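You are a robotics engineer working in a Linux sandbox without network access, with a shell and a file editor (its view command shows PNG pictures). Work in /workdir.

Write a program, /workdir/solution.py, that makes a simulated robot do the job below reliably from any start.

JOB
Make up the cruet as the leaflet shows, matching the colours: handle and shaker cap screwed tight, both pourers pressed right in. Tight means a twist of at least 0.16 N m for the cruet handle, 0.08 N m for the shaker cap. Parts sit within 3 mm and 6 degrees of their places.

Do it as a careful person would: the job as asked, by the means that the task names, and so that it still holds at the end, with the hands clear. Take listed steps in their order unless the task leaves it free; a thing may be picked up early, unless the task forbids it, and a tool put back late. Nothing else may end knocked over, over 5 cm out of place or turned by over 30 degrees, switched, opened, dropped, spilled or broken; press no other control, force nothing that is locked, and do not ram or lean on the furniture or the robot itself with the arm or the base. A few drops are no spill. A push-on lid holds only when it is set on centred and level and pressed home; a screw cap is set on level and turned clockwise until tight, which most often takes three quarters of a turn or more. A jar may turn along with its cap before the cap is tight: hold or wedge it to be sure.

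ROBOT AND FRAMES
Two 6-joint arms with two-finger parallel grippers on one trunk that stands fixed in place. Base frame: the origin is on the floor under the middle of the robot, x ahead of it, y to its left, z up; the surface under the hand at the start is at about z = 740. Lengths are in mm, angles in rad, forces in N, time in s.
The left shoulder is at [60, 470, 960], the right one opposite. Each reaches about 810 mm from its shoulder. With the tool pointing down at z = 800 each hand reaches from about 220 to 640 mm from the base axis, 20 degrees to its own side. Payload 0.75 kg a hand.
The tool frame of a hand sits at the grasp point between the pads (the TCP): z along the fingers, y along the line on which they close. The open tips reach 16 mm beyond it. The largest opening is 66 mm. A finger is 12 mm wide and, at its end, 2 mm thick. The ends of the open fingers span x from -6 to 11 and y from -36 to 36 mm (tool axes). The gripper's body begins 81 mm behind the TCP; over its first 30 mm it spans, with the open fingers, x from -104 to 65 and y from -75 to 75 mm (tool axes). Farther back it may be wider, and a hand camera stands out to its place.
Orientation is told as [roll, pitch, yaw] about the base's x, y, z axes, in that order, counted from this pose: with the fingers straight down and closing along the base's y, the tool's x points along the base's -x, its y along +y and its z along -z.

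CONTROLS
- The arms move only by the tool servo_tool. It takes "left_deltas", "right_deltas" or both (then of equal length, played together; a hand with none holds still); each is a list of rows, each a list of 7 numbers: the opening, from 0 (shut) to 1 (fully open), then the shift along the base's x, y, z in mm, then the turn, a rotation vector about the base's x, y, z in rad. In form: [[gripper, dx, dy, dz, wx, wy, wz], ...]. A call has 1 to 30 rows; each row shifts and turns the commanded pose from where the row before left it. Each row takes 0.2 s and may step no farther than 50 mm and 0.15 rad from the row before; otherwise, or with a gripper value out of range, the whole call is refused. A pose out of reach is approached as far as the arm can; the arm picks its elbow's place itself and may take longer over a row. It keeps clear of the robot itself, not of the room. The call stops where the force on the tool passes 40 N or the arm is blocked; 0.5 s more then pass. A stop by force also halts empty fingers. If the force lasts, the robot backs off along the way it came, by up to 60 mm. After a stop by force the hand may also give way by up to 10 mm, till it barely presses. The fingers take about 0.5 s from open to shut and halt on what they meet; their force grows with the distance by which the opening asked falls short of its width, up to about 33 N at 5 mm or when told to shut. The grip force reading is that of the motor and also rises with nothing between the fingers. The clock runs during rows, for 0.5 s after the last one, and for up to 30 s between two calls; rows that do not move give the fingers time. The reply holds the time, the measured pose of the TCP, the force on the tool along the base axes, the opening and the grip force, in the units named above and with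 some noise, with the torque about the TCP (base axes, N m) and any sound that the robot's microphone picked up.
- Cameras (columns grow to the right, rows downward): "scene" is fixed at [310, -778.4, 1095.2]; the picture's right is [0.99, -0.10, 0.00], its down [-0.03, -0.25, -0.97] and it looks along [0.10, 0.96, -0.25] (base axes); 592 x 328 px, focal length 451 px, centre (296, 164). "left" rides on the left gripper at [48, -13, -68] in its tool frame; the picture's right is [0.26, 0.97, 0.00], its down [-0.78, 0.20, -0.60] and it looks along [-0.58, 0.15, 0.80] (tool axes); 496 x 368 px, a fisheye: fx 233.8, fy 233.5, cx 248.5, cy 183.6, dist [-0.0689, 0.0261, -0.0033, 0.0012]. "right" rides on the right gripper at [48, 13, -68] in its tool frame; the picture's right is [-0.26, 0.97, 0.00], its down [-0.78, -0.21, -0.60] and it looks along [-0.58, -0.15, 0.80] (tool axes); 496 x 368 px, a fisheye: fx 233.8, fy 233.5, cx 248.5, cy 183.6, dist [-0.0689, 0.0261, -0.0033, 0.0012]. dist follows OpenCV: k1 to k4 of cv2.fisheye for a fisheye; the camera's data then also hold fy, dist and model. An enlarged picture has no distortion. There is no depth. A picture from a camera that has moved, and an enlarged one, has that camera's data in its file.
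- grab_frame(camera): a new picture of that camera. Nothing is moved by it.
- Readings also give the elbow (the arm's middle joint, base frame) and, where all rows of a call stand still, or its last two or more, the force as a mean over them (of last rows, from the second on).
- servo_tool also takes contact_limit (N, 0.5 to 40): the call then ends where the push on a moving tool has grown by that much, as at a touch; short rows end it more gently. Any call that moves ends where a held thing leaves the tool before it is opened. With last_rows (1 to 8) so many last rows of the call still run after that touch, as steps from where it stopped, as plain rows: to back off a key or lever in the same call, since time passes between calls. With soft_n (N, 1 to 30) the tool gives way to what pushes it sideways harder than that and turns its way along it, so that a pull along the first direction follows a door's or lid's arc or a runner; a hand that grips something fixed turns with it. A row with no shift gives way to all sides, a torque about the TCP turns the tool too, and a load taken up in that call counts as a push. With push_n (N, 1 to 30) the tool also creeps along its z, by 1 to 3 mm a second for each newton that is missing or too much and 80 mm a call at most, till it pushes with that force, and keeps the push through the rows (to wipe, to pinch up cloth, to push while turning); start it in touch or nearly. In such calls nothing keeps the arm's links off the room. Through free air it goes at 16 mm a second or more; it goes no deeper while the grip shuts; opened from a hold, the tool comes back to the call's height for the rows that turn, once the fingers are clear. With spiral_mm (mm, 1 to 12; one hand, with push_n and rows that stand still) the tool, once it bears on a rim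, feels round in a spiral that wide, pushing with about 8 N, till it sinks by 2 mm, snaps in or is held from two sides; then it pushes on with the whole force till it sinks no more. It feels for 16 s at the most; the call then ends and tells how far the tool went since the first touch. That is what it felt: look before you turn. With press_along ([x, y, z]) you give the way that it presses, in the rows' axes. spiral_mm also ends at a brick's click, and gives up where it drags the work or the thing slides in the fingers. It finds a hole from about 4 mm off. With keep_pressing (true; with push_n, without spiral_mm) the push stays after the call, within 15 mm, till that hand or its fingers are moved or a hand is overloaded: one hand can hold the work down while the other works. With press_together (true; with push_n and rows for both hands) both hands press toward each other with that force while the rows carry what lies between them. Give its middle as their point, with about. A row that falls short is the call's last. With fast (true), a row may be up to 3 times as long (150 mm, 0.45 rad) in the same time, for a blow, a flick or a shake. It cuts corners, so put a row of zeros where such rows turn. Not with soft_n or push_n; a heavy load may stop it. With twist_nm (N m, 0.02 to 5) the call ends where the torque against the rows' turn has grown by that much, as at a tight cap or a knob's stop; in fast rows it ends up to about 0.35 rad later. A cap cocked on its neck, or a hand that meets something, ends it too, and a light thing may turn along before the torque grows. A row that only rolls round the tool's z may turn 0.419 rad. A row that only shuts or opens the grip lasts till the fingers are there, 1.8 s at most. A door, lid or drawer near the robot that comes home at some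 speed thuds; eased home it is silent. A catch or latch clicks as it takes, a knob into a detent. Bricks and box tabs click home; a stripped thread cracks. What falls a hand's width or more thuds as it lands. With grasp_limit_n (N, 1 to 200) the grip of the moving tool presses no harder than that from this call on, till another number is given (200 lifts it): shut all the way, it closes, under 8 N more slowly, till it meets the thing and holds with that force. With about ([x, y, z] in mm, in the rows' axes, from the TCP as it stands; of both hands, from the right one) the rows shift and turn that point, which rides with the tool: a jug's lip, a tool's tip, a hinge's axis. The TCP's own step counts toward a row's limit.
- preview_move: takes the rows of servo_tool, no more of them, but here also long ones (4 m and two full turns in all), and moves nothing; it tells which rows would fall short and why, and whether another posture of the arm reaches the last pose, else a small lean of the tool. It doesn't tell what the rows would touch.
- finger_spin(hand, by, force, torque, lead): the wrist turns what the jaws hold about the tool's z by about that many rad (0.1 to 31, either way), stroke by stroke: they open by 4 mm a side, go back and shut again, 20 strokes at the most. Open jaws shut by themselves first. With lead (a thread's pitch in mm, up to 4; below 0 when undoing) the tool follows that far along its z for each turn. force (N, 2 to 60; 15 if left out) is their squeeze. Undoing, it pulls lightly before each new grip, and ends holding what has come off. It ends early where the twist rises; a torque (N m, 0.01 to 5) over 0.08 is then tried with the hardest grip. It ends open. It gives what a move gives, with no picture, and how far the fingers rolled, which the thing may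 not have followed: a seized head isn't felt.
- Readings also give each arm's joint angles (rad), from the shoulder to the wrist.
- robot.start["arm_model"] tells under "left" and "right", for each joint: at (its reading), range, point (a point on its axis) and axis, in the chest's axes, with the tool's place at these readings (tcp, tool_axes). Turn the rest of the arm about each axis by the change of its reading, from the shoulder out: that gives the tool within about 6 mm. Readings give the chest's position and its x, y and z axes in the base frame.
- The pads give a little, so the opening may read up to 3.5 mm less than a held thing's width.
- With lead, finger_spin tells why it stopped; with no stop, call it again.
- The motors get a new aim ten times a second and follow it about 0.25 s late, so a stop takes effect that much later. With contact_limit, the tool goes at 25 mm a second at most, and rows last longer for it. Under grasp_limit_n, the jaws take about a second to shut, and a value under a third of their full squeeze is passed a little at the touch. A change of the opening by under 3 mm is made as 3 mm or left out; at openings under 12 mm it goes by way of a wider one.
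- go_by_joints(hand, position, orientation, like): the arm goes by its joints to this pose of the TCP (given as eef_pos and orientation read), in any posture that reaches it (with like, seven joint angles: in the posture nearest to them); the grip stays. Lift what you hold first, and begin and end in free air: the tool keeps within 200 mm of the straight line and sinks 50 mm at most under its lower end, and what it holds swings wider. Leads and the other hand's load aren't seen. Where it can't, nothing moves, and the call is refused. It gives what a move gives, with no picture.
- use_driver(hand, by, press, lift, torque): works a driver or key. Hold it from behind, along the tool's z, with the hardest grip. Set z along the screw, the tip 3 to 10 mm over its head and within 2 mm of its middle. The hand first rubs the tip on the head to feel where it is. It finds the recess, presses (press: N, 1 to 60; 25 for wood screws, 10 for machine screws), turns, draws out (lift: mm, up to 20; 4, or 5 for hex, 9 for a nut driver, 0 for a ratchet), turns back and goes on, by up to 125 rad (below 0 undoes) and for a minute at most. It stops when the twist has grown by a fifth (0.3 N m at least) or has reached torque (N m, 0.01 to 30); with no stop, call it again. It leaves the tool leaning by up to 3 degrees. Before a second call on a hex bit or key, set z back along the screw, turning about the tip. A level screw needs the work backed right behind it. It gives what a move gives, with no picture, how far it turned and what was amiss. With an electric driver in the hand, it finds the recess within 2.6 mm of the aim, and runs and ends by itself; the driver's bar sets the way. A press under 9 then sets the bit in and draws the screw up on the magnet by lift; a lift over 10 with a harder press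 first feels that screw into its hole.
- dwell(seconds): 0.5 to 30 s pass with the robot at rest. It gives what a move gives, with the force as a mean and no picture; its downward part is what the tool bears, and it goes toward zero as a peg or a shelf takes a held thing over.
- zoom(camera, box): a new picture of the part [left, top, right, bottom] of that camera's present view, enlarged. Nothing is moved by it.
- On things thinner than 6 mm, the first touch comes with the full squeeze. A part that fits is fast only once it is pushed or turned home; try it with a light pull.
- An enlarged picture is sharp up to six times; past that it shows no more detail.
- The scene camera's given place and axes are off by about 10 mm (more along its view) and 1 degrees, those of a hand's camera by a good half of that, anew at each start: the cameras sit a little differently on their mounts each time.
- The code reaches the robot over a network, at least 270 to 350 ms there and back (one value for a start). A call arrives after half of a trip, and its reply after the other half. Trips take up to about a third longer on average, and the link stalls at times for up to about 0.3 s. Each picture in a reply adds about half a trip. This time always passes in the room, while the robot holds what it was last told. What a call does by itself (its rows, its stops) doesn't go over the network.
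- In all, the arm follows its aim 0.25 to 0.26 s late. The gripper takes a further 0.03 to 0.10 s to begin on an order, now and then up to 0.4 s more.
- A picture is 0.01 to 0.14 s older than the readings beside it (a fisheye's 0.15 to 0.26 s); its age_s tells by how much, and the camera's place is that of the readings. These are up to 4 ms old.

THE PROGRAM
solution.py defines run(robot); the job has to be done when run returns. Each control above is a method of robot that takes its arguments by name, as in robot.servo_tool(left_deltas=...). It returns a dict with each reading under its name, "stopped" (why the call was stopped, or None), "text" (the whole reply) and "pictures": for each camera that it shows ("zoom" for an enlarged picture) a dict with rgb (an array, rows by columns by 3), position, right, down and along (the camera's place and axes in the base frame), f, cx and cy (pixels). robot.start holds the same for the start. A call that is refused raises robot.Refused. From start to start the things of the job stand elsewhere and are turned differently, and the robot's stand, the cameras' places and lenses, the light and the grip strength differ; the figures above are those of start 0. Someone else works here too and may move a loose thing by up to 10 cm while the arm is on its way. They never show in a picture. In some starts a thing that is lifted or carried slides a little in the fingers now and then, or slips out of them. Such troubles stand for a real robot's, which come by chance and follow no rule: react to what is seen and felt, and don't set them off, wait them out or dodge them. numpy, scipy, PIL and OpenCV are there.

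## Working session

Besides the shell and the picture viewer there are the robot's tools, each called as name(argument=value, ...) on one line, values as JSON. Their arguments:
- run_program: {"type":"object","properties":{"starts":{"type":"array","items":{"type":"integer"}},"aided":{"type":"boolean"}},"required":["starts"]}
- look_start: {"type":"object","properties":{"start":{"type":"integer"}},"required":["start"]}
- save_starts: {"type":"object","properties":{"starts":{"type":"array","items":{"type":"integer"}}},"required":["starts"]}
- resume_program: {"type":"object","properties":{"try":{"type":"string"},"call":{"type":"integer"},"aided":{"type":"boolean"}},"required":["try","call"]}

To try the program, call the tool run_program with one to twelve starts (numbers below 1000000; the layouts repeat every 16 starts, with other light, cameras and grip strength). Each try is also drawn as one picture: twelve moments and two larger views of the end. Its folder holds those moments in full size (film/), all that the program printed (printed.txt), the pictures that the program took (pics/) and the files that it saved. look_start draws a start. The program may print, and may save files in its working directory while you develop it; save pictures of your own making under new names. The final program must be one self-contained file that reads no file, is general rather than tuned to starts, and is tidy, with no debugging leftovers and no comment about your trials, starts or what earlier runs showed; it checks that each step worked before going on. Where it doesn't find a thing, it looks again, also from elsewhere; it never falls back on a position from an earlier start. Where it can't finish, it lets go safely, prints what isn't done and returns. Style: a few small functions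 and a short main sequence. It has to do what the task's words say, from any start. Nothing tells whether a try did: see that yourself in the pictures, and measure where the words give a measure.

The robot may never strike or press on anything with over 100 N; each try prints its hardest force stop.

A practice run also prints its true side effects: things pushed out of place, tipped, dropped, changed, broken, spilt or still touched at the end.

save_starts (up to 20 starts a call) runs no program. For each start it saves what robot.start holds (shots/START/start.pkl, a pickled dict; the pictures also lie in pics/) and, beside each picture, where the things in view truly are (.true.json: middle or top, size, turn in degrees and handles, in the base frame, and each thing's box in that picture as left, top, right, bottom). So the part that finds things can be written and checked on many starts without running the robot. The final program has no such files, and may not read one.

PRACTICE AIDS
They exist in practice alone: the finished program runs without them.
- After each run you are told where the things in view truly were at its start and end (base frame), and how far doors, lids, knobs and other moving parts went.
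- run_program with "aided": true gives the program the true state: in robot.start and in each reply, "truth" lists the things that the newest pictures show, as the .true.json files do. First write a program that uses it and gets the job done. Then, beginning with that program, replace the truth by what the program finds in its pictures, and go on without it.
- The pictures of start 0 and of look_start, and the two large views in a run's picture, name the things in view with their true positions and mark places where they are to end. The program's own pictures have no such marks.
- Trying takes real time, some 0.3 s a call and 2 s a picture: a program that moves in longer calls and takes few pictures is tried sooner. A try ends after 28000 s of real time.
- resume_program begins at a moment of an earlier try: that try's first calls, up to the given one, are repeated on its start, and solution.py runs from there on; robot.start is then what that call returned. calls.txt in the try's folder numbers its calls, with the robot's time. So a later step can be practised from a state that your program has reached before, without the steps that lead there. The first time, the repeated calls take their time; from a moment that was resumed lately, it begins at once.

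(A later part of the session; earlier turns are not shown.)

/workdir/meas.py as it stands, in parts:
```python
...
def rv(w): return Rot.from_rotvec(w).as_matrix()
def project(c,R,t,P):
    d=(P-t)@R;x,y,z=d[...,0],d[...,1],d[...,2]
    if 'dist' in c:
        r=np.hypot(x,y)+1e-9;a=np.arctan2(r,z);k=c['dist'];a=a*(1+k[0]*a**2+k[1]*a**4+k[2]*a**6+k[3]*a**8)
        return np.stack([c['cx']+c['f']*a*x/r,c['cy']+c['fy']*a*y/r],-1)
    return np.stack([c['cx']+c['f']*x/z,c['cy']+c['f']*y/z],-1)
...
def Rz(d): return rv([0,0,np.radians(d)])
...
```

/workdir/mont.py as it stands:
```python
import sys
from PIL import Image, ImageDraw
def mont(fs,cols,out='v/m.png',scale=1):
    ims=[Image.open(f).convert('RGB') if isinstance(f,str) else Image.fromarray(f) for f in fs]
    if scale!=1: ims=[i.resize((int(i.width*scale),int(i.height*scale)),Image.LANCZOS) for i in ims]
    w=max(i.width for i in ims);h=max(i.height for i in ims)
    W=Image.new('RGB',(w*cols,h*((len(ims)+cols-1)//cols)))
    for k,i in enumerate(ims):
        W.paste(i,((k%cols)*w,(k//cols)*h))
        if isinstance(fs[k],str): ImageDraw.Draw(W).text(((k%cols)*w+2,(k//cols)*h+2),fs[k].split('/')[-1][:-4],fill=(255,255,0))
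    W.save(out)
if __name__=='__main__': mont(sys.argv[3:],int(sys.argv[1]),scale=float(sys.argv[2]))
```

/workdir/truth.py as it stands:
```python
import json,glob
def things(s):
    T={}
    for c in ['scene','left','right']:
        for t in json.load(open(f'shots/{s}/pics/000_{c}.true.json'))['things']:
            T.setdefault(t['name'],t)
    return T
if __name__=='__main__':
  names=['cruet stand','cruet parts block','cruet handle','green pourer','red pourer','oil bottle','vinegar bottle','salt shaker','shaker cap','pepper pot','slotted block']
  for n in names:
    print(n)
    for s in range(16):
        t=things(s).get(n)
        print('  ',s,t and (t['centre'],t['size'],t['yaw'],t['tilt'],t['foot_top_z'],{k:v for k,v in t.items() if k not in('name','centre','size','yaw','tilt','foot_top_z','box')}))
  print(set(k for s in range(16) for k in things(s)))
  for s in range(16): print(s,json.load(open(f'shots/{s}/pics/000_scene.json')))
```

```bash
cd /workdir; cat > an10.py <<'E'
from meas import *
from mont import mont
from truth import things
np.set_printoptions(precision=2,suppress=True,linewidth=200)
O=pickle.load(open('cal.pkl','rb'));k=0
for run in ['runs/006_start4','runs/006_start14']:
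  L=pickle.load(open(run+'/log.pkl','rb'));T=things(int(run.split('start')[1]))
  for h in['left','right']:
    E=[e for e in L if e[0]=='pic' and e[1]==h];V={}
    for e in E:
        o=O[k];k+=1
        if o[2]<.7: continue
        c=e[5]['pictures'][h];f=np.log(cv2.GaussianBlur(c['rgb'].astype(np.float32),(0,0),1)+10);F=np.dstack([f[...,0]-f[...,1],f[...,2]-f[...,1],f.mean(2)])
        def at(P):
            u=project(c,o[4],o[5],np.array(P,float)).astype(int).reshape(-1,2);u=u[(u>5).all(1)&(u<[490,360]).all(1)]
            u=u[(u[:,1]<105)|((u[:,0]>170)&(u[:,0]<300))];return F[u[:,1],u[:,0]]
        g=np.stack(np.meshgrid(np.arange(260,620,10),np.arange(-230,280,10),[740]),-1).reshape(-1,3);tb=at(g);ref=np.median(tb,0)
        V.setdefault('ref',[]).append(ref[None]);V.setdefault('table',[]).append(tb-ref)
        for n,t in T.items():
            p=np.array(t['centre'],float)
            if n=='cruet stand': p=p+Rz(t['yaw'])@np.array([[40,50,0],[-40,50,0],[40,-50,0],[-40,-50,0.]]).T.T[0]
            if 'bottle' in n:p[2]=820
            if n=='cruet parts block': p=p+Rz(t['yaw'])@[30,0,12]
            if 'pourer' in n:p=p-Rz(t['yaw'])@rv([np.radians(t['tilt']),0,0])[:,2]*10
            if n=='cruet handle': V.setdefault('knob',[]).append(at(p+Rz(t['yaw'])@rv([np.radians(t['tilt']),0,0])[:,2]*68)-ref)
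            V.setdefault(n,[]).append(at(p)-ref)
        V.setdefault('leaflet',[]).append(at([[725,y,790] for y in range(-100,100,10)])-ref)
    print(run,h)
    for n,v in V.items():
        v=np.vstack(v)
        if len(v)>2 and n not in('slotted block','thumb nut','cruet leaflet'): print('   %-18s'%n,len(v),np.median(v,0),np.percentile(v,20,0),np.percentile(v,80,0))
mont([f'shots/{s}/pics/000_{h}.png' for s in range(16) for h in(['left'] if s%2 else ['right'])],4,scale=.7)
E
python3 an10.py
```

```text
runs/006_start4 left
   ref                20 [-0.23  0.07  4.9 ] [-0.23  0.07  4.85] [-0.22  0.08  4.93]
   table              23028 [0. 0. 0.] [-0.03 -0.26 -0.39] [0.21 0.02 0.11]
   cruet stand        20 [ 0.38 -0.41 -0.54] [ 0.36 -0.42 -0.59] [ 0.41 -0.38 -0.45]
   oil bottle         5 [-0.39 -0.57 -0.49] [-0.45 -0.59 -0.52] [-0.34 -0.53 -0.46]
   vinegar bottle     8 [ 0.82 -0.05 -0.55] [ 0.81 -0.05 -0.57] [ 0.85 -0.04 -0.53]
   salt shaker        18 [ 0.09 -0.06  0.03] [ 0.06 -0.08 -0.19] [ 0.14 -0.04  0.21]
   pepper pot         9 [-0.02  0.02 -0.87] [-0.04  0.01 -0.96] [ 0.01  0.04 -0.79]
   knob               20 [ 0.14 -0.4  -0.71] [-0.38 -0.74 -0.86] [ 0.36 -0.33 -0.59]
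   cruet handle       13 [ 0.1  -0.03  0.39] [ 0.08 -0.04  0.29] [ 0.12 -0.02  0.47]
   green pourer       7 [-0.32 -0.45 -0.55] [-0.34 -0.49 -0.69] [-0.26 -0.43 -0.33]
   red pourer         12 [ 0.32 -0.3  -0.01] [ 0.3  -0.33 -0.05] [ 0.35 -0.25  0.03]
   shaker cap         12 [ 0.13 -0.05  0.19] [ 0.08 -0.07 -0.17] [ 0.15 -0.04  0.36]
   burner bar         7 [ 0.   -0.01 -0.29] [-0.01 -0.01 -0.33] [ 0.01  0.   -0.24]
   cruet parts block  13 [ 0.27 -0.35  0.09] [ 0.26 -0.36  0.06] [ 0.28 -0.35  0.1 ]
   leaflet            201 [ 0.1  -0.05  0.25] [ 0.04 -0.2  -0.54] [ 0.13 -0.04  0.38]
runs/006_start4 right
   ref                18 [-0.22  0.05  4.85] [-0.23  0.05  4.83] [-0.21  0.06  4.9 ]
   table              19336 [0. 0. 0.] [-0.04 -0.24 -0.42] [0.24 0.02 0.13]
   cruet stand        18 [ 0.37 -0.35 -0.57] [ 0.31 -0.4  -0.69] [ 0.39 -0.34 -0.47]
   oil bottle         7 [-0.27 -0.57 -0.45] [-0.27 -0.57 -0.52] [-0.26 -0.46 -0.39]
   vinegar bottle     4 [ 0.81  0.02 -0.52] [ 0.6   0.02 -0.56] [ 0.89  0.02 -0.3 ]
   salt shaker        10 [ 0.09 -0.07  0.12] [ 0.07 -0.08 -0.01] [ 0.11 -0.06  0.24]
   pepper pot         8 [-0.02  0.03 -0.83] [-0.03  0.02 -0.85] [-0.02  0.05 -0.8 ]
   knob               16 [ 0.39 -0.41 -0.57] [ 0.35 -0.44 -0.62] [ 0.41 -0.37 -0.47]
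   cruet handle       17 [ 0.09 -0.03  0.27] [ 0.02 -0.03  0.13] [ 0.11 -0.01  0.44]
   green pourer       11 [-0.18 -0.29 -0.18] [-0.25 -0.37 -0.25] [-0.17 -0.27 -0.06]
   red pourer         7 [ 0.61  0.   -0.71] [ 0.45 -0.07 -0.86] [ 0.7   0.01 -0.58]
   shaker cap         4 [ 0.13 -0.04  0.14] [ 0.12 -0.05  0.08] [ 0.14 -0.04  0.17]
   burner bar         4 [ 0.14 -0.04 -1.35] [ 0.06 -0.05 -2.53] [ 0.23 -0.03 -0.14]
   cruet parts block  8 [ 0.27 -0.34  0.13] [ 0.25 -0.35  0.09] [ 0.27 -0.34  0.14]
   leaflet            136 [ 0.1  -0.05  0.31] [ 0.04 -0.11 -0.43] [ 0.12 -0.04  0.4 ]
runs/006_start14 left
   ref                22 [-0.18  0.02  4.68] [-0.19  0.01  4.62] [-0.16  0.04  4.76]
   table              24280 [0. 0. 0.] [-0.05 -0.27 -0.42] [0.25 0.04 0.13]
   cruet stand        22 [ 0.39 -0.39 -0.53] [ 0.34 -0.44 -0.62] [ 0.42 -0.34 -0.47]
   oil bottle         3 [-0.4  -0.46 -0.49] [-0.42 -0.6  -0.52] [-0.36 -0.45 -0.32]
   vinegar bottle     8 [ 0.81 -0.03 -0.54] [ 0.75 -0.03 -0.6 ] [ 0.85  0.02 -0.46]
   salt shaker        10 [ 0.05 -0.03  0.27] [ 0.03 -0.04  0.17] [ 0.07 -0.02  0.32]
   pepper pot         10 [ 0.05 -0.02 -0.91] [-0.01 -0.03 -1.01] [ 0.06  0.04 -0.83]
   knob               9 [ 0.17 -0.13  0.02] [ 0.14 -0.16 -0.07] [ 0.23 -0.11  0.07]
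   cruet handle       13 [0.05 0.01 0.46] [ 0.01 -0.    0.39] [0.07 0.02 0.49]
   green pourer       6 [-0.28 -0.58 -0.31] [-0.31 -0.63 -0.56] [-0.26 -0.55 -0.24]
   red pourer         15 [ 0.54  0.03 -0.37] [ 0.52  0.01 -0.46] [ 0.61  0.05 -0.26]
   shaker cap         10 [ 0.1  -0.03  0.14] [ 0.07 -0.04 -0.2 ] [ 0.13 -0.03  0.45]
   burner bar         8 [ 0.01 -0.   -0.19] [-0.01 -0.   -0.26] [ 0.02  0.   -0.18]
   cruet parts block  14 [ 0.27 -0.35  0.15] [ 0.23 -0.37  0.11] [ 0.29 -0.33  0.2 ]
   leaflet            224 [ 0.06 -0.03  0.47] [ 0.04 -0.07  0.15] [ 0.09 -0.01  0.54]
runs/006_start14 right
   ref                14 [-0.18  0.03  4.61] [-0.2   0.02  4.55] [-0.17  0.04  4.64]
   table              15016 [0. 0. 0.] [-0.05 -0.27 -0.5 ] [0.27 0.05 0.17]
   cruet stand        14 [ 0.39 -0.35 -0.46] [ 0.37 -0.37 -0.55] [ 0.4  -0.34 -0.4 ]
   oil bottle         9 [-0.28 -0.4  -0.27] [-0.29 -0.45 -0.37] [-0.26 -0.29 -0.22]
   vinegar bottle     6 [ 0.81  0.02 -0.52] [ 0.74  0.01 -0.58] [ 0.89  0.04 -0.51]
   salt shaker        4 [ 0.03 -0.04  0.01] [ 0.02 -0.05 -0.02] [ 0.04 -0.03  0.05]
   pepper pot         14 [ 0.03  0.03 -0.93] [-0.04 -0.02 -0.99] [ 0.08  0.11 -0.69]
   knob               10 [ 0.18 -0.18 -0.24] [-0.02 -0.21 -0.87] [ 0.2   0.04 -0.09]
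   cruet handle       5 [ 0.08 -0.01  0.49] [ 0.07 -0.04  0.46] [ 0.1  -0.    0.55]
   green pourer       11 [-0.21 -0.45 -0.39] [-0.25 -0.56 -0.57] [-0.19 -0.38 -0.33]
   red pourer         5 [ 0.75  0.02 -0.74] [ 0.57 -0.   -0.81] [ 0.8   0.03 -0.64]
   burner bar         5 [ 0.16 -0.05 -2.24] [ 0.06 -0.07 -2.32] [ 0.21 -0.03 -0.2 ]
   cruet parts block  9 [ 0.27 -0.34  0.14] [ 0.25 -0.35  0.11] [ 0.28 -0.3   0.16]
   leaflet            43 [ 0.07 -0.02  0.4 ] [-0.02 -0.03 -0.95] [0.08 0.02 0.47]
```

View /workdir/v/m.png

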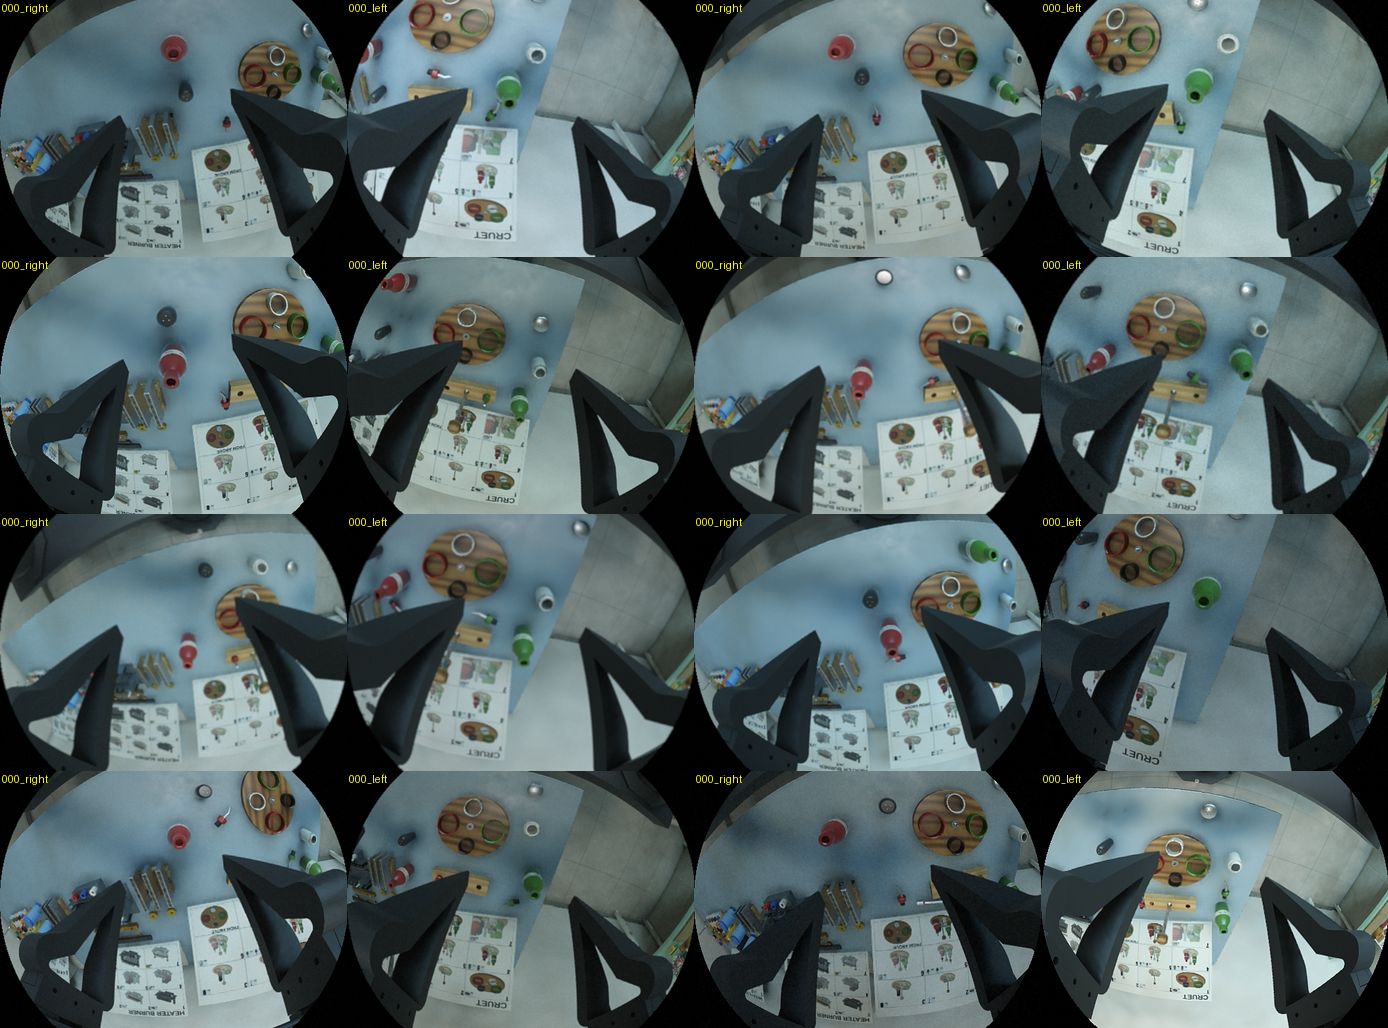

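```bash
cd /workdir; ls; cat dev0.py kin.py; cat truth.py; cat meas.py
```

```text
an1.py
an10.py
an2.py
an3.py
an4.py
an5.py
an6.py
an7.py
an8.py
an9.py
cal.pkl
dev0.py
kin.py
meas.py
mont.py
pics
runs
shots
solution.py
start0
truth.py
v
import numpy as np, time, pickle
from scipy.spatial.transform import Rotation as Rot
R0=np.diag([-1.,1,-1])
def rpy2R(o): return Rot.from_euler('xyz',o).as_matrix()@R0
def R2rpy(R): return Rot.from_matrix(R@R0).as_euler('xyz')
def tool(az,tilt,roll=0): return Rot.from_euler('ZY',[np.radians(az),-np.radians(tilt)]).as_matrix()@R0@Rot.from_rotvec([0,0,np.radians(roll)]).as_matrix()
LOG=[]
class Arm:
    def __init__(s,robot,h):
        s.r=robot;s.h=h;s.last=robot.start;s.p=np.array(robot.start[h+'_eef_pos'],float);s.R=rpy2R(robot.start[h+'_orientation']);s.g=1
    def go(s,p,R=None,g=None,step=30,hold=1,**kw):
        if R is None:R=s.R
        if g is not None:s.g=g
        d=np.array(p,float)-s.p;w=Rot.from_matrix(R@s.R.T).as_rotvec()
        n=int(max(1,np.ceil(np.linalg.norm(d)/step),np.ceil(np.linalg.norm(w)/.13)))
        rows=[[s.g,*map(float,d/n),*map(float,w/n)]]*n+[[s.g,0,0,0,0,0,0]]*hold
        for i in range(0,len(rows),30):
            r=s.r.servo_tool(**{s.h+'_deltas':rows[i:i+30]},**kw)
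        s.p=np.array(p,float);s.R=R;s.last=r
        if r['stopped']:print('STOP',r['stopped'])
        LOG.append(('go',s.h,s.p.copy(),s.R.copy(),r))
        return r
    def pic(s):
        r=s.r.grab_frame(camera=s.h);LOG.append(('pic',s.h,s.p.copy(),s.R.copy(),s.last,r));return r
def proj(c,P):
    d=np.asarray(P,float)-c['position'];x,y,z=d@c['right'],d@c['down'],d@c['along']
    if 'dist' in c:
        r=np.hypot(x,y);t=np.arctan2(r,z);k=c['dist'];t=t*(1+k[0]*t**2+k[1]*t**4+k[2]*t**6+k[3]*t**8)
        return np.stack([c['cx']+c['f']*t*x/r,c['cy']+c['fy']*t*y/r],-1)
    return np.stack([c['cx']+c['f']*x/z,c['cy']+c['f']*y/z],-1)
def zoomat(robot,cam,c,P,w,h=None):
    u,v=proj(c,P);h=h or w
    r=robot.zoom(camera=cam,box=[int(u-w/2),int(v-h/2),int(u+w/2),int(v+h/2)]);LOG.append(('zoom',cam,r));return r
def save(): pickle.dump(LOG,open('log.pkl','wb'))
import numpy as np
from scipy.spatial.transform import Rotation as Rot
J6=[0,1,3,4,5,6]
def rv(w): return Rot.from_rotvec(w).as_matrix()
class Kin:
    def __init__(s,start,h):
        m=start['arm_model'][h];c=np.array([0,0,960.])
        s.at=np.array(m['at'])[J6];s.pt=np.array(m['point'])[J6]+c;s.ax=np.array(m['axis'])[J6];s.ax/=np.linalg.norm(s.ax,axis=1)[:,None]
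        s.tcp=np.array(m['tcp'])+c;s.R=Rot.from_matrix(np.array(m['tool_axes']).T).as_matrix();s.rng=np.array(m['range'])[J6]
    def fk(s,q,full=False):
        R=np.eye(3);t=np.zeros(3);A=[];P=[]
        for i in range(6):
            A.append(R@s.ax[i]);P.append(R@s.pt[i]+t)
            Ri=rv(s.ax[i]*(q[i]-s.at[i]));t=R@(s.pt[i]-Ri@s.pt[i])+t;R=R@Ri
        p=R@s.tcp+t;A=np.array(A);P=np.array(P)
        J=np.vstack([np.cross(A,p-P).T,A.T])
        if full: return p,R@s.R,J,A,P
        return p,R@s.R,J
    def ik(s,p,R,q):
        q=np.array(q,float)
        for i in range(30):
            a,b,J=s.fk(q);e=np.r_[p-a,Rot.from_matrix(R@b.T).as_rotvec()]
            W=np.array([1,1,1,200,200,200.]);Jw=J*W[:,None]
            q+=np.linalg.solve(Jw.T@Jw+np.eye(6)*1,Jw.T@(e*W))
        return q
import json,glob
def things(s):
    T={}
    for c in ['scene','left','right']:
        for t in json.load(open(f'shots/{s}/pics/000_{c}.true.json'))['things']:
            T.setdefault(t['name'],t)
    return T
if __name__=='__main__':
  names=['cruet stand','cruet parts block','cruet handle','green pourer','red pourer','oil bottle','vinegar bottle','salt shaker','shaker cap','pepper pot','slotted block']
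  for n in names:
    print(n)
    for s in range(16):
        t=things(s).get(n)
        print('  ',s,t and (t['centre'],t['size'],t['yaw'],t['tilt'],t['foot_top_z'],{k:v for k,v in t.items() if k not in('name','centre','size','yaw','tilt','foot_top_z','box')}))
  print(set(k for s in range(16) for k in things(s)))
  for s in range(16): print(s,json.load(open(f'shots/{s}/pics/000_scene.json')))
import numpy as np, cv2, pickle, json
from scipy.spatial.transform import Rotation as Rot
from scipy.optimize import least_squares
from scipy.ndimage import map_coordinates
def rv(w): return Rot.from_rotvec(w).as_matrix()
def project(c,R,t,P):
    d=(P-t)@R;x,y,z=d[...,0],d[...,1],d[...,2]
    if 'dist' in c:
        r=np.hypot(x,y)+1e-9;a=np.arctan2(r,z);k=c['dist'];a=a*(1+k[0]*a**2+k[1]*a**4+k[2]*a**6+k[3]*a**8)
        return np.stack([c['cx']+c['f']*a*x/r,c['cy']+c['fy']*a*y/r],-1)
    return np.stack([c['cx']+c['f']*x/z,c['cy']+c['f']*y/z],-1)
def campose(c): return Rot.from_matrix(np.stack([c['right'],c['down'],c['along']],1)).as_matrix(),np.array(c['position'],float)
def edges(prof,M,o,eye,n=48):
    """returns descriptors: (segment index, fraction, angle, kind)"""
    prof=np.array(prof,float);e=np.linalg.solve(M,eye-o);er=np.hypot(*e[:2]);a0=np.arctan2(e[1],e[0])
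    seg=np.diff(prof,axis=0);nr,nz=seg[:,1],-seg[:,0];a=np.arange(n)*2*np.pi/n
    fac=nr[:,None]*(er*np.cos(a)-prof[:-1,:1])+(nz*(e[2]-prof[:-1,1]))[:,None]>0
    D=[]
    for i in range(1,len(prof)-1):
        ang=np.abs(np.arctan2(nr[i-1]*nz[i]-nz[i-1]*nr[i],nr[i-1]*nr[i]+nz[i-1]*nz[i]))
        for k in range(n):
            if fac[i-1,k]!=fac[i,k]: D.append((i,0,a[k]+a0,0))
            elif fac[i,k] and (ang>.9 or ang<1e-6): D.append((i,0,a[k]+a0,1))
    for i in range(len(seg)):
        if abs(nr[i])<1e-6: continue
        c=(nr[i]*prof[i,0]-nz[i]*(e[2]-prof[i,1]))/(nr[i]*er)
        m=int(np.hypot(*seg[i])/2.5)
        if abs(c)<1 and nr[i]>0:
            for f in (np.arange(m)+.5)/max(m,1):
                for s in(1,-1): D.append((i,f,a0+s*np.arccos(c),2))
    return np.array(D)
def pts(prof,M,o,D,eps=0):
    prof=np.array(prof,float);i=D[:,0].astype(int);f=D[:,1]+eps*(D[:,3]==2);a=D[:,2]+eps*(D[:,3]!=2)
    rz=prof[i]+(prof[i+1]-prof[i])*f[:,None]
    return np.stack([rz[:,0]*np.cos(a),rz[:,0]*np.sin(a),rz[:,1]],1)@M.T+o
def hidden(P,eye,bodies):
    h=np.zeros(len(P),bool)
    for prof,M,o in bodies:
        prof=np.array(prof,float);S=np.zeros((int(prof[:,1].max()*4)+12,int(prof[:,0].max()*4)+8),np.uint8)
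        cv2.fillPoly(S,[np.round(prof*4+[0,4]).astype(np.int32)],1)
        S=cv2.erode(S,np.ones((5,5),np.uint8),borderValue=1) if True else S
        S[:,0]=S[:,3];S[:,1]=S[:,3];S[:,2]=S[:,3]
        Mi=np.linalg.inv(M);p=(P-o)@Mi.T;e=Mi@(eye-o);d=e-p;d/=np.linalg.norm(d,axis=1)[:,None]
        c=np.array([0,0,prof[:,1].max()/2]);rad=np.hypot(prof[:,0].max(),c[2]);t0=((c-p)*d).sum(1)
        t=np.maximum(t0[:,None]+np.linspace(-rad,rad,120),0);q=p[:,None]+d[:,None]*t[...,None]
        h|=(map_coordinates(S,[q[...,2]*4+4,np.hypot(q[...,0],q[...,1])*4],order=0)>0).any(1)
    return h
def feat(c):
    if 'F' not in c:
        f=np.sqrt(c['rgb'].astype(np.float32)/255+.02);m=f.mean(2,keepdims=True)
        c['F']=cv2.GaussianBlur(m+2.5*(f-m),(0,0),.7)
    return c['F']
def search(c,u,nrm,W):
    s=np.arange(-W-1,W+1.01,.5);tan=nrm[:,::-1]*[1,-1];F=feat(c);I=0
    for k in(-1.5,0,1.5):
        q=(u[:,None]+nrm[:,None]*s[:,None]+tan[:,None]*k-OFF).astype(np.float32)
        I=I+cv2.remap(F,q[...,0],q[...,1],cv2.INTER_LINEAR,borderMode=cv2.BORDER_REPLICATE)/3
    g=np.linalg.norm(I[:,2:]-I[:,:-2],axis=2);s=s[1:-1]
    pk=(g[:,1:-1]>=g[:,2:])&(g[:,1:-1]>g[:,:-2])
    sc=np.sqrt(g[:,1:-1])*pk*np.exp(-.5*(s[1:-1]/(W*.7))**2);k=sc.argmax(1)+1;r=np.arange(len(k))
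    a,b,cc=g[r,k-1],g[r,k],g[r,k+1];d=s[k]+.25*(a-cc)/np.minimum(a-2*b+cc,-1e-6)
    return np.clip(d,-W,W),np.clip(b/.05,0,1)*(sc.max(1)>0)
OFF=0.5
def solve(model,x0,sig,Ws,draw=None):
    """model(x)-> list of (cam,R,t,bodies)"""
    x=np.array(x0,float);x0=x.copy();sig=np.array(sig,float)
    for W in Ws:
        C=[]
        for c,R,t,B in model(x):
            Ds=[edges(p,M,o,t) for p,M,o in B];P=np.vstack([pts(*b,D) for b,D in zip(B,Ds)]);P2=np.vstack([pts(*b,D,1e-3) for b,D in zip(B,Ds)])
            u=project(c,R,t,P);tn=project(c,R,t,P2)-u;nrm=tn[:,::-1]*[1,-1];nrm/=np.linalg.norm(nrm,axis=1)[:,None]+1e-12
            H,Wd=c['rgb'].shape[:2];ok=(u>3).all(1)&(u<[Wd-3,H-3]).all(1)&((P-t)@R[:,2]>0)
            if 'mask' in c: ok[ok]&=~c['mask'][u[ok,1].astype(int),u[ok,0].astype(int)]
            if ok.any(): ok[ok]&=~hidden(P[ok],t,B)
            d=np.zeros(len(u));w=np.zeros(len(u))
            if ok.any(): d[ok],w[ok]=search(c,u[ok],nrm[ok],W)
            C.append((Ds,u+nrm*d[:,None],nrm,w*ok,ok))
        def res(x):
            out=[]
            for (c,R,t,B),(Ds,u,nrm,w,ok) in zip(model(x),C):
                P=np.vstack([pts(*b,D) for b,D in zip(B,Ds)])[ok];out.append(((project(c,R,t,P)-u[ok])*nrm[ok]).sum(1))
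            return np.concatenate(out)
        w0=np.concatenate([c[3][c[4]] for c in C]);r=res(x);J=np.stack([(res(x+np.eye(len(x))[i]*sig[i]*1e-3)-r)/1e-3 for i in range(len(x))],1)
        dx=np.zeros(len(x))
        for it in range(8):
            e=r+J@dx;w=w0/(1+(e/(W/4))**2)**2*(4/W)**2
            dx=-np.linalg.solve(J.T@(J*w[:,None])+np.eye(len(x)),J.T@(w*r)+(x-x0)/sig)
        x=x+dx*sig
    e=r+J@dx
    ims=[]
    if draw:
        for (c,R,t,B),(Ds,u,nrm,w,ok) in zip(model(x),C):
            im=cv2.resize((255*(c['rgb']/255)**.7).astype(np.uint8),None,fx=draw,fy=draw,interpolation=cv2.INTER_CUBIC)
            v=project(c,R,t,np.vstack([pts(*b,D) for b,D in zip(B,Ds)]))
            for a,b in zip(v[ok],u[ok]): cv2.circle(im,tuple(((a-OFF+.5)*draw).astype(int)),1,(255,255,0) if np.linalg.norm(a-b)<1.2 else (255,0,255),-1)
            ims.append(im)
    return x,np.mean((np.abs(e)<1)*w0),np.median(np.abs(e)),ims
def Rz(d): return rv([0,0,np.radians(d)])
D0=dict(a=95,b=80,t=12,rb=58,ro=28,ri=25,rh=18,wb=52,wo=22,wi=19,wh=18,kb=52,ko=20,ki=17,kh=18,wr=8,wz=3,sr=3,
 b1=66,b2=86,br=12,bi=6.5,l0=30,l1=46, s1=44,s2=15,s3=12, p1=52,p2=11, c1=9,c2=13,c3=10, h0=7.5,h1=18,h2=23,h3=5,h4=136,h5=141,h6=156,h7=11,h8=16, q0=6.5,q1=15,q2=26,q3=11.5,q4=3.3)
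def stand(d,o,yaw):
    M=Rz(yaw);o=np.array(o,float);ring=lambda ri,ro,h:[(ri,0),(ro,0),(ro,h),(ri,h),(ri,0),(0,0)]
    at=lambda x,y:o+M@[x,y,d['t']]
    return [([(0,0),(d['b'],0),(d['b'],d['t']-1.5),(d['b']-.5,d['t']-.5),(d['b']-1.5,d['t']),(0,d['t'])],M@np.diag([d['a']/d['b'],1,1]),o),
      (ring(d['ri'],d['ro'],d['rh']),M,at(d['rb'],0)),(ring(d['ri'],d['ro'],d['rh']),M,at(-d['rb'],0)),
      (ring(d['wi'],d['wo'],d['wh']),M,at(0,-d['wb'])),(ring(d['ki'],d['ko'],d['kh']),M,at(0,d['kb'])),
      ([(0,0),(d['wr'],0),(d['wr'],d['wz']),(d['sr'],d['wz']),(d['sr'],32-d['t']),(0,32-d['t'])],M,at(0,0))]
def profs(d):
    bot=[(0,0),(24,0),(24,d['l0']),(24,d['l1']),(24,d['b1']),(d['br'],d['b2']),(d['br'],106),(d['bi'],106),(d['bi'],80),(0,80)]
    pou=[(0,0),(d['q0'],0),(d['q0'],d['q1']),(d['q3'],d['q1']),(d['q3'],d['q2']),(d['q3']-3,d['q2']+2),(d['q4'],d['q2']+2),(d['q4'],45),(0,45)]
    return {'oil bottle':bot,'vinegar bottle':bot,'salt shaker':[(0,0),(18,0),(18,d['s1']),(d['s2'],d['s1']),(d['s2'],54),(d['s3'],54),(d['s3'],5),(0,5)],
     'pepper pot':[(0,0),(16,0),(16,d['p1']),(d['p2'],58),(0,58)],'shaker cap':[(0,0),(18.5,0),(18.5,d['c1']),(d['c3'],d['c2']),(0,15)],
     'cruet handle':[(0,0),(d['h0'],0),(d['h0'],d['h1']),(d['h3'],d['h2']),(d['h3'],d['h4']),(d['h7'],d['h4']),(d['h8'],d['h5']),(d['h8'],d['h6']),(d['h7'],162),(0,162)],'red pourer':pou,'green pourer':pou}
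def bodies(d,t,dx=(0,0,0)):
    c=np.array(t['centre'],float)
    if t['name']=='cruet stand': return stand(d,[c[0]+dx[0],c[1]+dx[1],740],t['yaw']+dx[2])
    P=profs(d)
    if t['name'] not in P: return []
    M=Rz(t['yaw']+dx[2])@rv([np.radians(t['tilt']),0,0]);h=t['size'][2]
    o=c-M[:,2]*h/2+[dx[0],dx[1],0]
    if t['tilt']==0:o[2]=t['foot_top_z'][0]
    if t['tilt'] and 'pourer' in t['name']: o[2]=751.5
    return [(P[t['name']],M,o)]
D0.update(t=14,ri=25.3,wb=50,kb=50,wi=19.5,ki=17.5,wr=9,wz=4,b1=68,b2=88,br=12.5,bi=7.8,l0=38,l1=54,s1=46,s2=14.7,s3=11.3,p1=51.5,p2=11.5,c1=12,c2=14.5,c3=12,h3=5,h4=135,h6=156.5,q0=7)
def stand(d,o,yaw):
    M=Rz(yaw);o=np.array(o,float);ring=lambda ri,ro,h:[(ri,0),(ro,0),(ro,h),(ri,h),(ri,0),(0,0)]
    at=lambda x,y:o+M@[x,y,d['t']]
    return [([(0,0),(78,0),(80,2.5),(80,11.5),(79.3,13.2),(77.5,14),(0,14)],M@np.diag([d['a']/d['b'],1,1]),o),
      (ring(d['ri'],d['ro'],d['rh']),M,at(d['rb'],0)),(ring(d['ri'],d['ro'],d['rh']),M,at(-d['rb'],0)),
      (ring(d['wi'],d['wo'],d['wh']),M,at(0,-d['wb'])),(ring(d['ki'],d['ko'],d['kh']),M,at(0,d['kb'])),
      ([(0,0),(d['wr'],0),(d['wr'],d['wz']),(d['sr'],d['wz']),(d['sr'],32-d['t']),(0,32-d['t'])],M,at(0,0))]
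```

```bash
cd /workdir; cat shots/0/pics/*scene.true.json | head -c 5000; ls shots/0 shots/0/pics runs; cat solution.py | tail -40; cat mont.py
```

```text
{"time_s": 0.0, "things": [{"name": "cruet stand", "centre": [460.0, 23.0, 756.0], "size": [190.0, 160.0, 32.0], "yaw": -89.0, "tilt": 0, "foot_top_z": [740.0, 772.0], "box": [294, 210, 377, 263]}, {"name": "oil bottle", "centre": [465.0, 197.0, 793.0], "size": [48.0, 48.0, 106.0], "yaw": 21.0, "tilt": 0, "foot_top_z": [740.0, 846.0], "box": [313, 164, 334, 212]}, {"name": "vinegar bottle", "centre": [369.0, -204.0, 793.0], "size": [48.0, 48.0, 106.0], "yaw": -140.0, "tilt": 0, "foot_top_z": [740.0, 846.0], "box": [285, 236, 319, 317]}, {"name": "salt shaker", "centre": [398.0, 200.0, 767.0], "size": [36.0, 36.0, 54.0], "yaw": -84.0, "tilt": 0, "foot_top_z": [740.0, 794.0], "box": [286, 186, 302, 213]}, {"name": "pepper pot", "centre": [473.0, -201.0, 769.0], "size": [32.0, 32.0, 58.0], "yaw": -108.0, "tilt": 0, "foot_top_z": [740.0, 798.0], "box": [361, 263, 385, 309]}, {"name": "cruet handle", "centre": [593.0, 25.0, 826.0], "size": [32.0, 32.0, 162.0], "yaw": 90.0, "tilt": 0, "foot_top_z": [745.0, 907.0], "box": [397, 154, 415, 228]}, {"name": "green pourer", "centre": [607.0, 204.0, 751.0], "size": [23.0, 23.0, 62.0], "yaw": 176.0, "tilt": 90, "foot_top_z": [738.0, 765.0], "box": [376, 198, 389, 209]}, {"name": "red pourer", "centre": [607.0, -108.0, 751.0], "size": [23.0, 23.0, 62.0], "yaw": 88.0, "tilt": 90, "foot_top_z": [738.0, 765.0], "box": [416, 256, 452, 270]}, {"name": "shaker cap", "centre": [340.0, 141.0, 747.0], "size": [37.0, 37.0, 15.0], "yaw": 75.0, "tilt": 0, "foot_top_z": [740.0, 755.0], "box": [262, 212, 279, 224]}, {"name": "burner bar", "centre": [583.0, -258.0, 775.0], "size": [12.0, 110.0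, 55.0], "yaw": -90.0, "tilt": 0, "foot_top_z": [748.0, 803.0], "box": [422, 276, 507, 320]}, {"name": "burner bar", "centre": [583.0, -292.0, 775.0], "size": [12.0, 110.0, 55.0], "yaw": -90.0, "tilt": 0, "foot_top_z": [748.0, 803.0], "box": [432, 288, 522, 328]}, {"name": "burner bar", "centre": [583.0, -326.0, 775.0], "size": [12.0, 110.0, 55.0], "yaw": -90.0, "tilt": 0, "foot_top_z": [748.0, 803.0], "box": [444, 303, 539, 328]}, {"name": "slotted block", "centre": [583.0, -292.0, 751.0], "size": [96.0, 80.0, 22.0], "yaw": -90.0, "tilt": 0, "foot_top_z": [740.0, 762.0]}, {"name": "cruet parts block", "centre": [593.0, 25.0, 751.0], "size": [170.0, 50.0, 23.0], "yaw": -90.0, "tilt": 0, "foot_top_z": [740.0, 763.0], "box": [377, 211, 431, 257]}, {"name": "thumb nut", "centre": [698.0, -275.0, 747.0], "size": [28.0, 28.0, 14.0], "yaw": 90.0, "tilt": 0, "foot_top_z": [740.0, 754.0], "box": [537, 308, 558, 324]}]}runs:
002_start1
003_start11
004_start0
005_start0
006_start14
006_start4
007_start4

shots/0:
pics
start.pkl

shots/0/pics:
000_left.json
000_left.png
000_left.true.json
000_right.json
000_right.png
000_right.true.json
000_scene.json
000_scene.png
000_scene.true.json
from scipy.spatial.transform import Rotation as Rot
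J6=[0,1,3,4,5,6]
def rv(w): return Rot.from_rotvec(w).as_matrix()
class Kin:
    def __init__(s,start,h):
        m=start['arm_model'][h];c=np.array([0,0,960.])
        s.at=np.array(m['at'])[J6];s.pt=np.array(m['point'])[J6]+c;s.ax=np.array(m['axis'])[J6];s.ax/=np.linalg.norm(s.ax,axis=1)[:,None]
        s.tcp=np.array(m['tcp'])+c;s.R=Rot.from_matrix(np.array(m['tool_axes']).T).as_matrix();s.rng=np.array(m['range'])[J6]
    def fk(s,q,full=False):
        R=np.eye(3);t=np.zeros(3);A=[];P=[]
        for i in range(6):
            A.append(R@s.ax[i]);P.append(R@s.pt[i]+t)
            Ri=rv(s.ax[i]*(q[i]-s.at[i]));t=R@(s.pt[i]-Ri@s.pt[i])+t;R=R@Ri
        p=R@s.tcp+t;A=np.array(A);P=np.array(P)
        J=np.vstack([np.cross(A,p-P).T,A.T])
        if full: return p,R@s.R,J,A,P
        return p,R@s.R,J
    def ik(s,p,R,q):
        q=np.array(q,float)
        for i in range(30):
            a,b,J=s.fk(q);e=np.r_[p-a,Rot.from_matrix(R@b.T).as_rotvec()]
            W=np.array([1,1,1,200,200,200.]);Jw=J*W[:,None]
            q+=np.linalg.solve(Jw.T@Jw+np.eye(6)*1,Jw.T@(e*W))
        return q
def run(robot):
    pickle.dump(robot.start,open('start.pkl','wb'))
    L=Arm(robot,'left');K=Kin(robot.start,'left')
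    p0=np.array([450,60,930.]);R=tool(-40,30)
    r=L.go(p0,R,hold=3)
    q0=K.ik(p0,R,np.array(r['left_joint angles'])[J6])
    seq=[10,20,30,40,35,30,25,20,15,10,5,0,-5,-10,-15,-20,-25,-30,-40,-35,-30,-25,-20,-15,-10,-5,0,5,10,15,20,25,30]
    for s in seq:
        p,R,_=K.fk(q0+s/1000); L.go(p,R,hold=0)
    for i in range(4):
        r=robot.dwell(seconds=2);LOG.append(('go','left',L.p,L.R,r))
    for s in [-40,0,40,0]:
        p,R,_=K.fk(q0+s/1000); L.go(p,R,hold=0)
        for i in range(2):
            r=robot.dwell(seconds=2);LOG.append(('go','left',L.p,L.R,r))
    save()
import sys
from PIL import Image, ImageDraw
def mont(fs,cols,out='v/m.png',scale=1):
    ims=[Image.open(f).convert('RGB') if isinstance(f,str) else Image.fromarray(f) for f in fs]
    if scale!=1: ims=[i.resize((int(i.width*scale),int(i.height*scale)),Image.LANCZOS) for i in ims]
    w=max(i.width for i in ims);h=max(i.height for i in ims)
    W=Image.new('RGB',(w*cols,h*((len(ims)+cols-1)//cols)))
    for k,i in enumerate(ims):
        W.paste(i,((k%cols)*w,(k//cols)*h))
        if isinstance(fs[k],str): ImageDraw.Draw(W).text(((k%cols)*w+2,(k//cols)*h+2),fs[k].split('/')[-1][:-4],fill=(255,255,0))
    W.save(out)
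if __name__=='__main__': mont(sys.argv[3:],int(sys.argv[1]),scale=float(sys.argv[2]))
```

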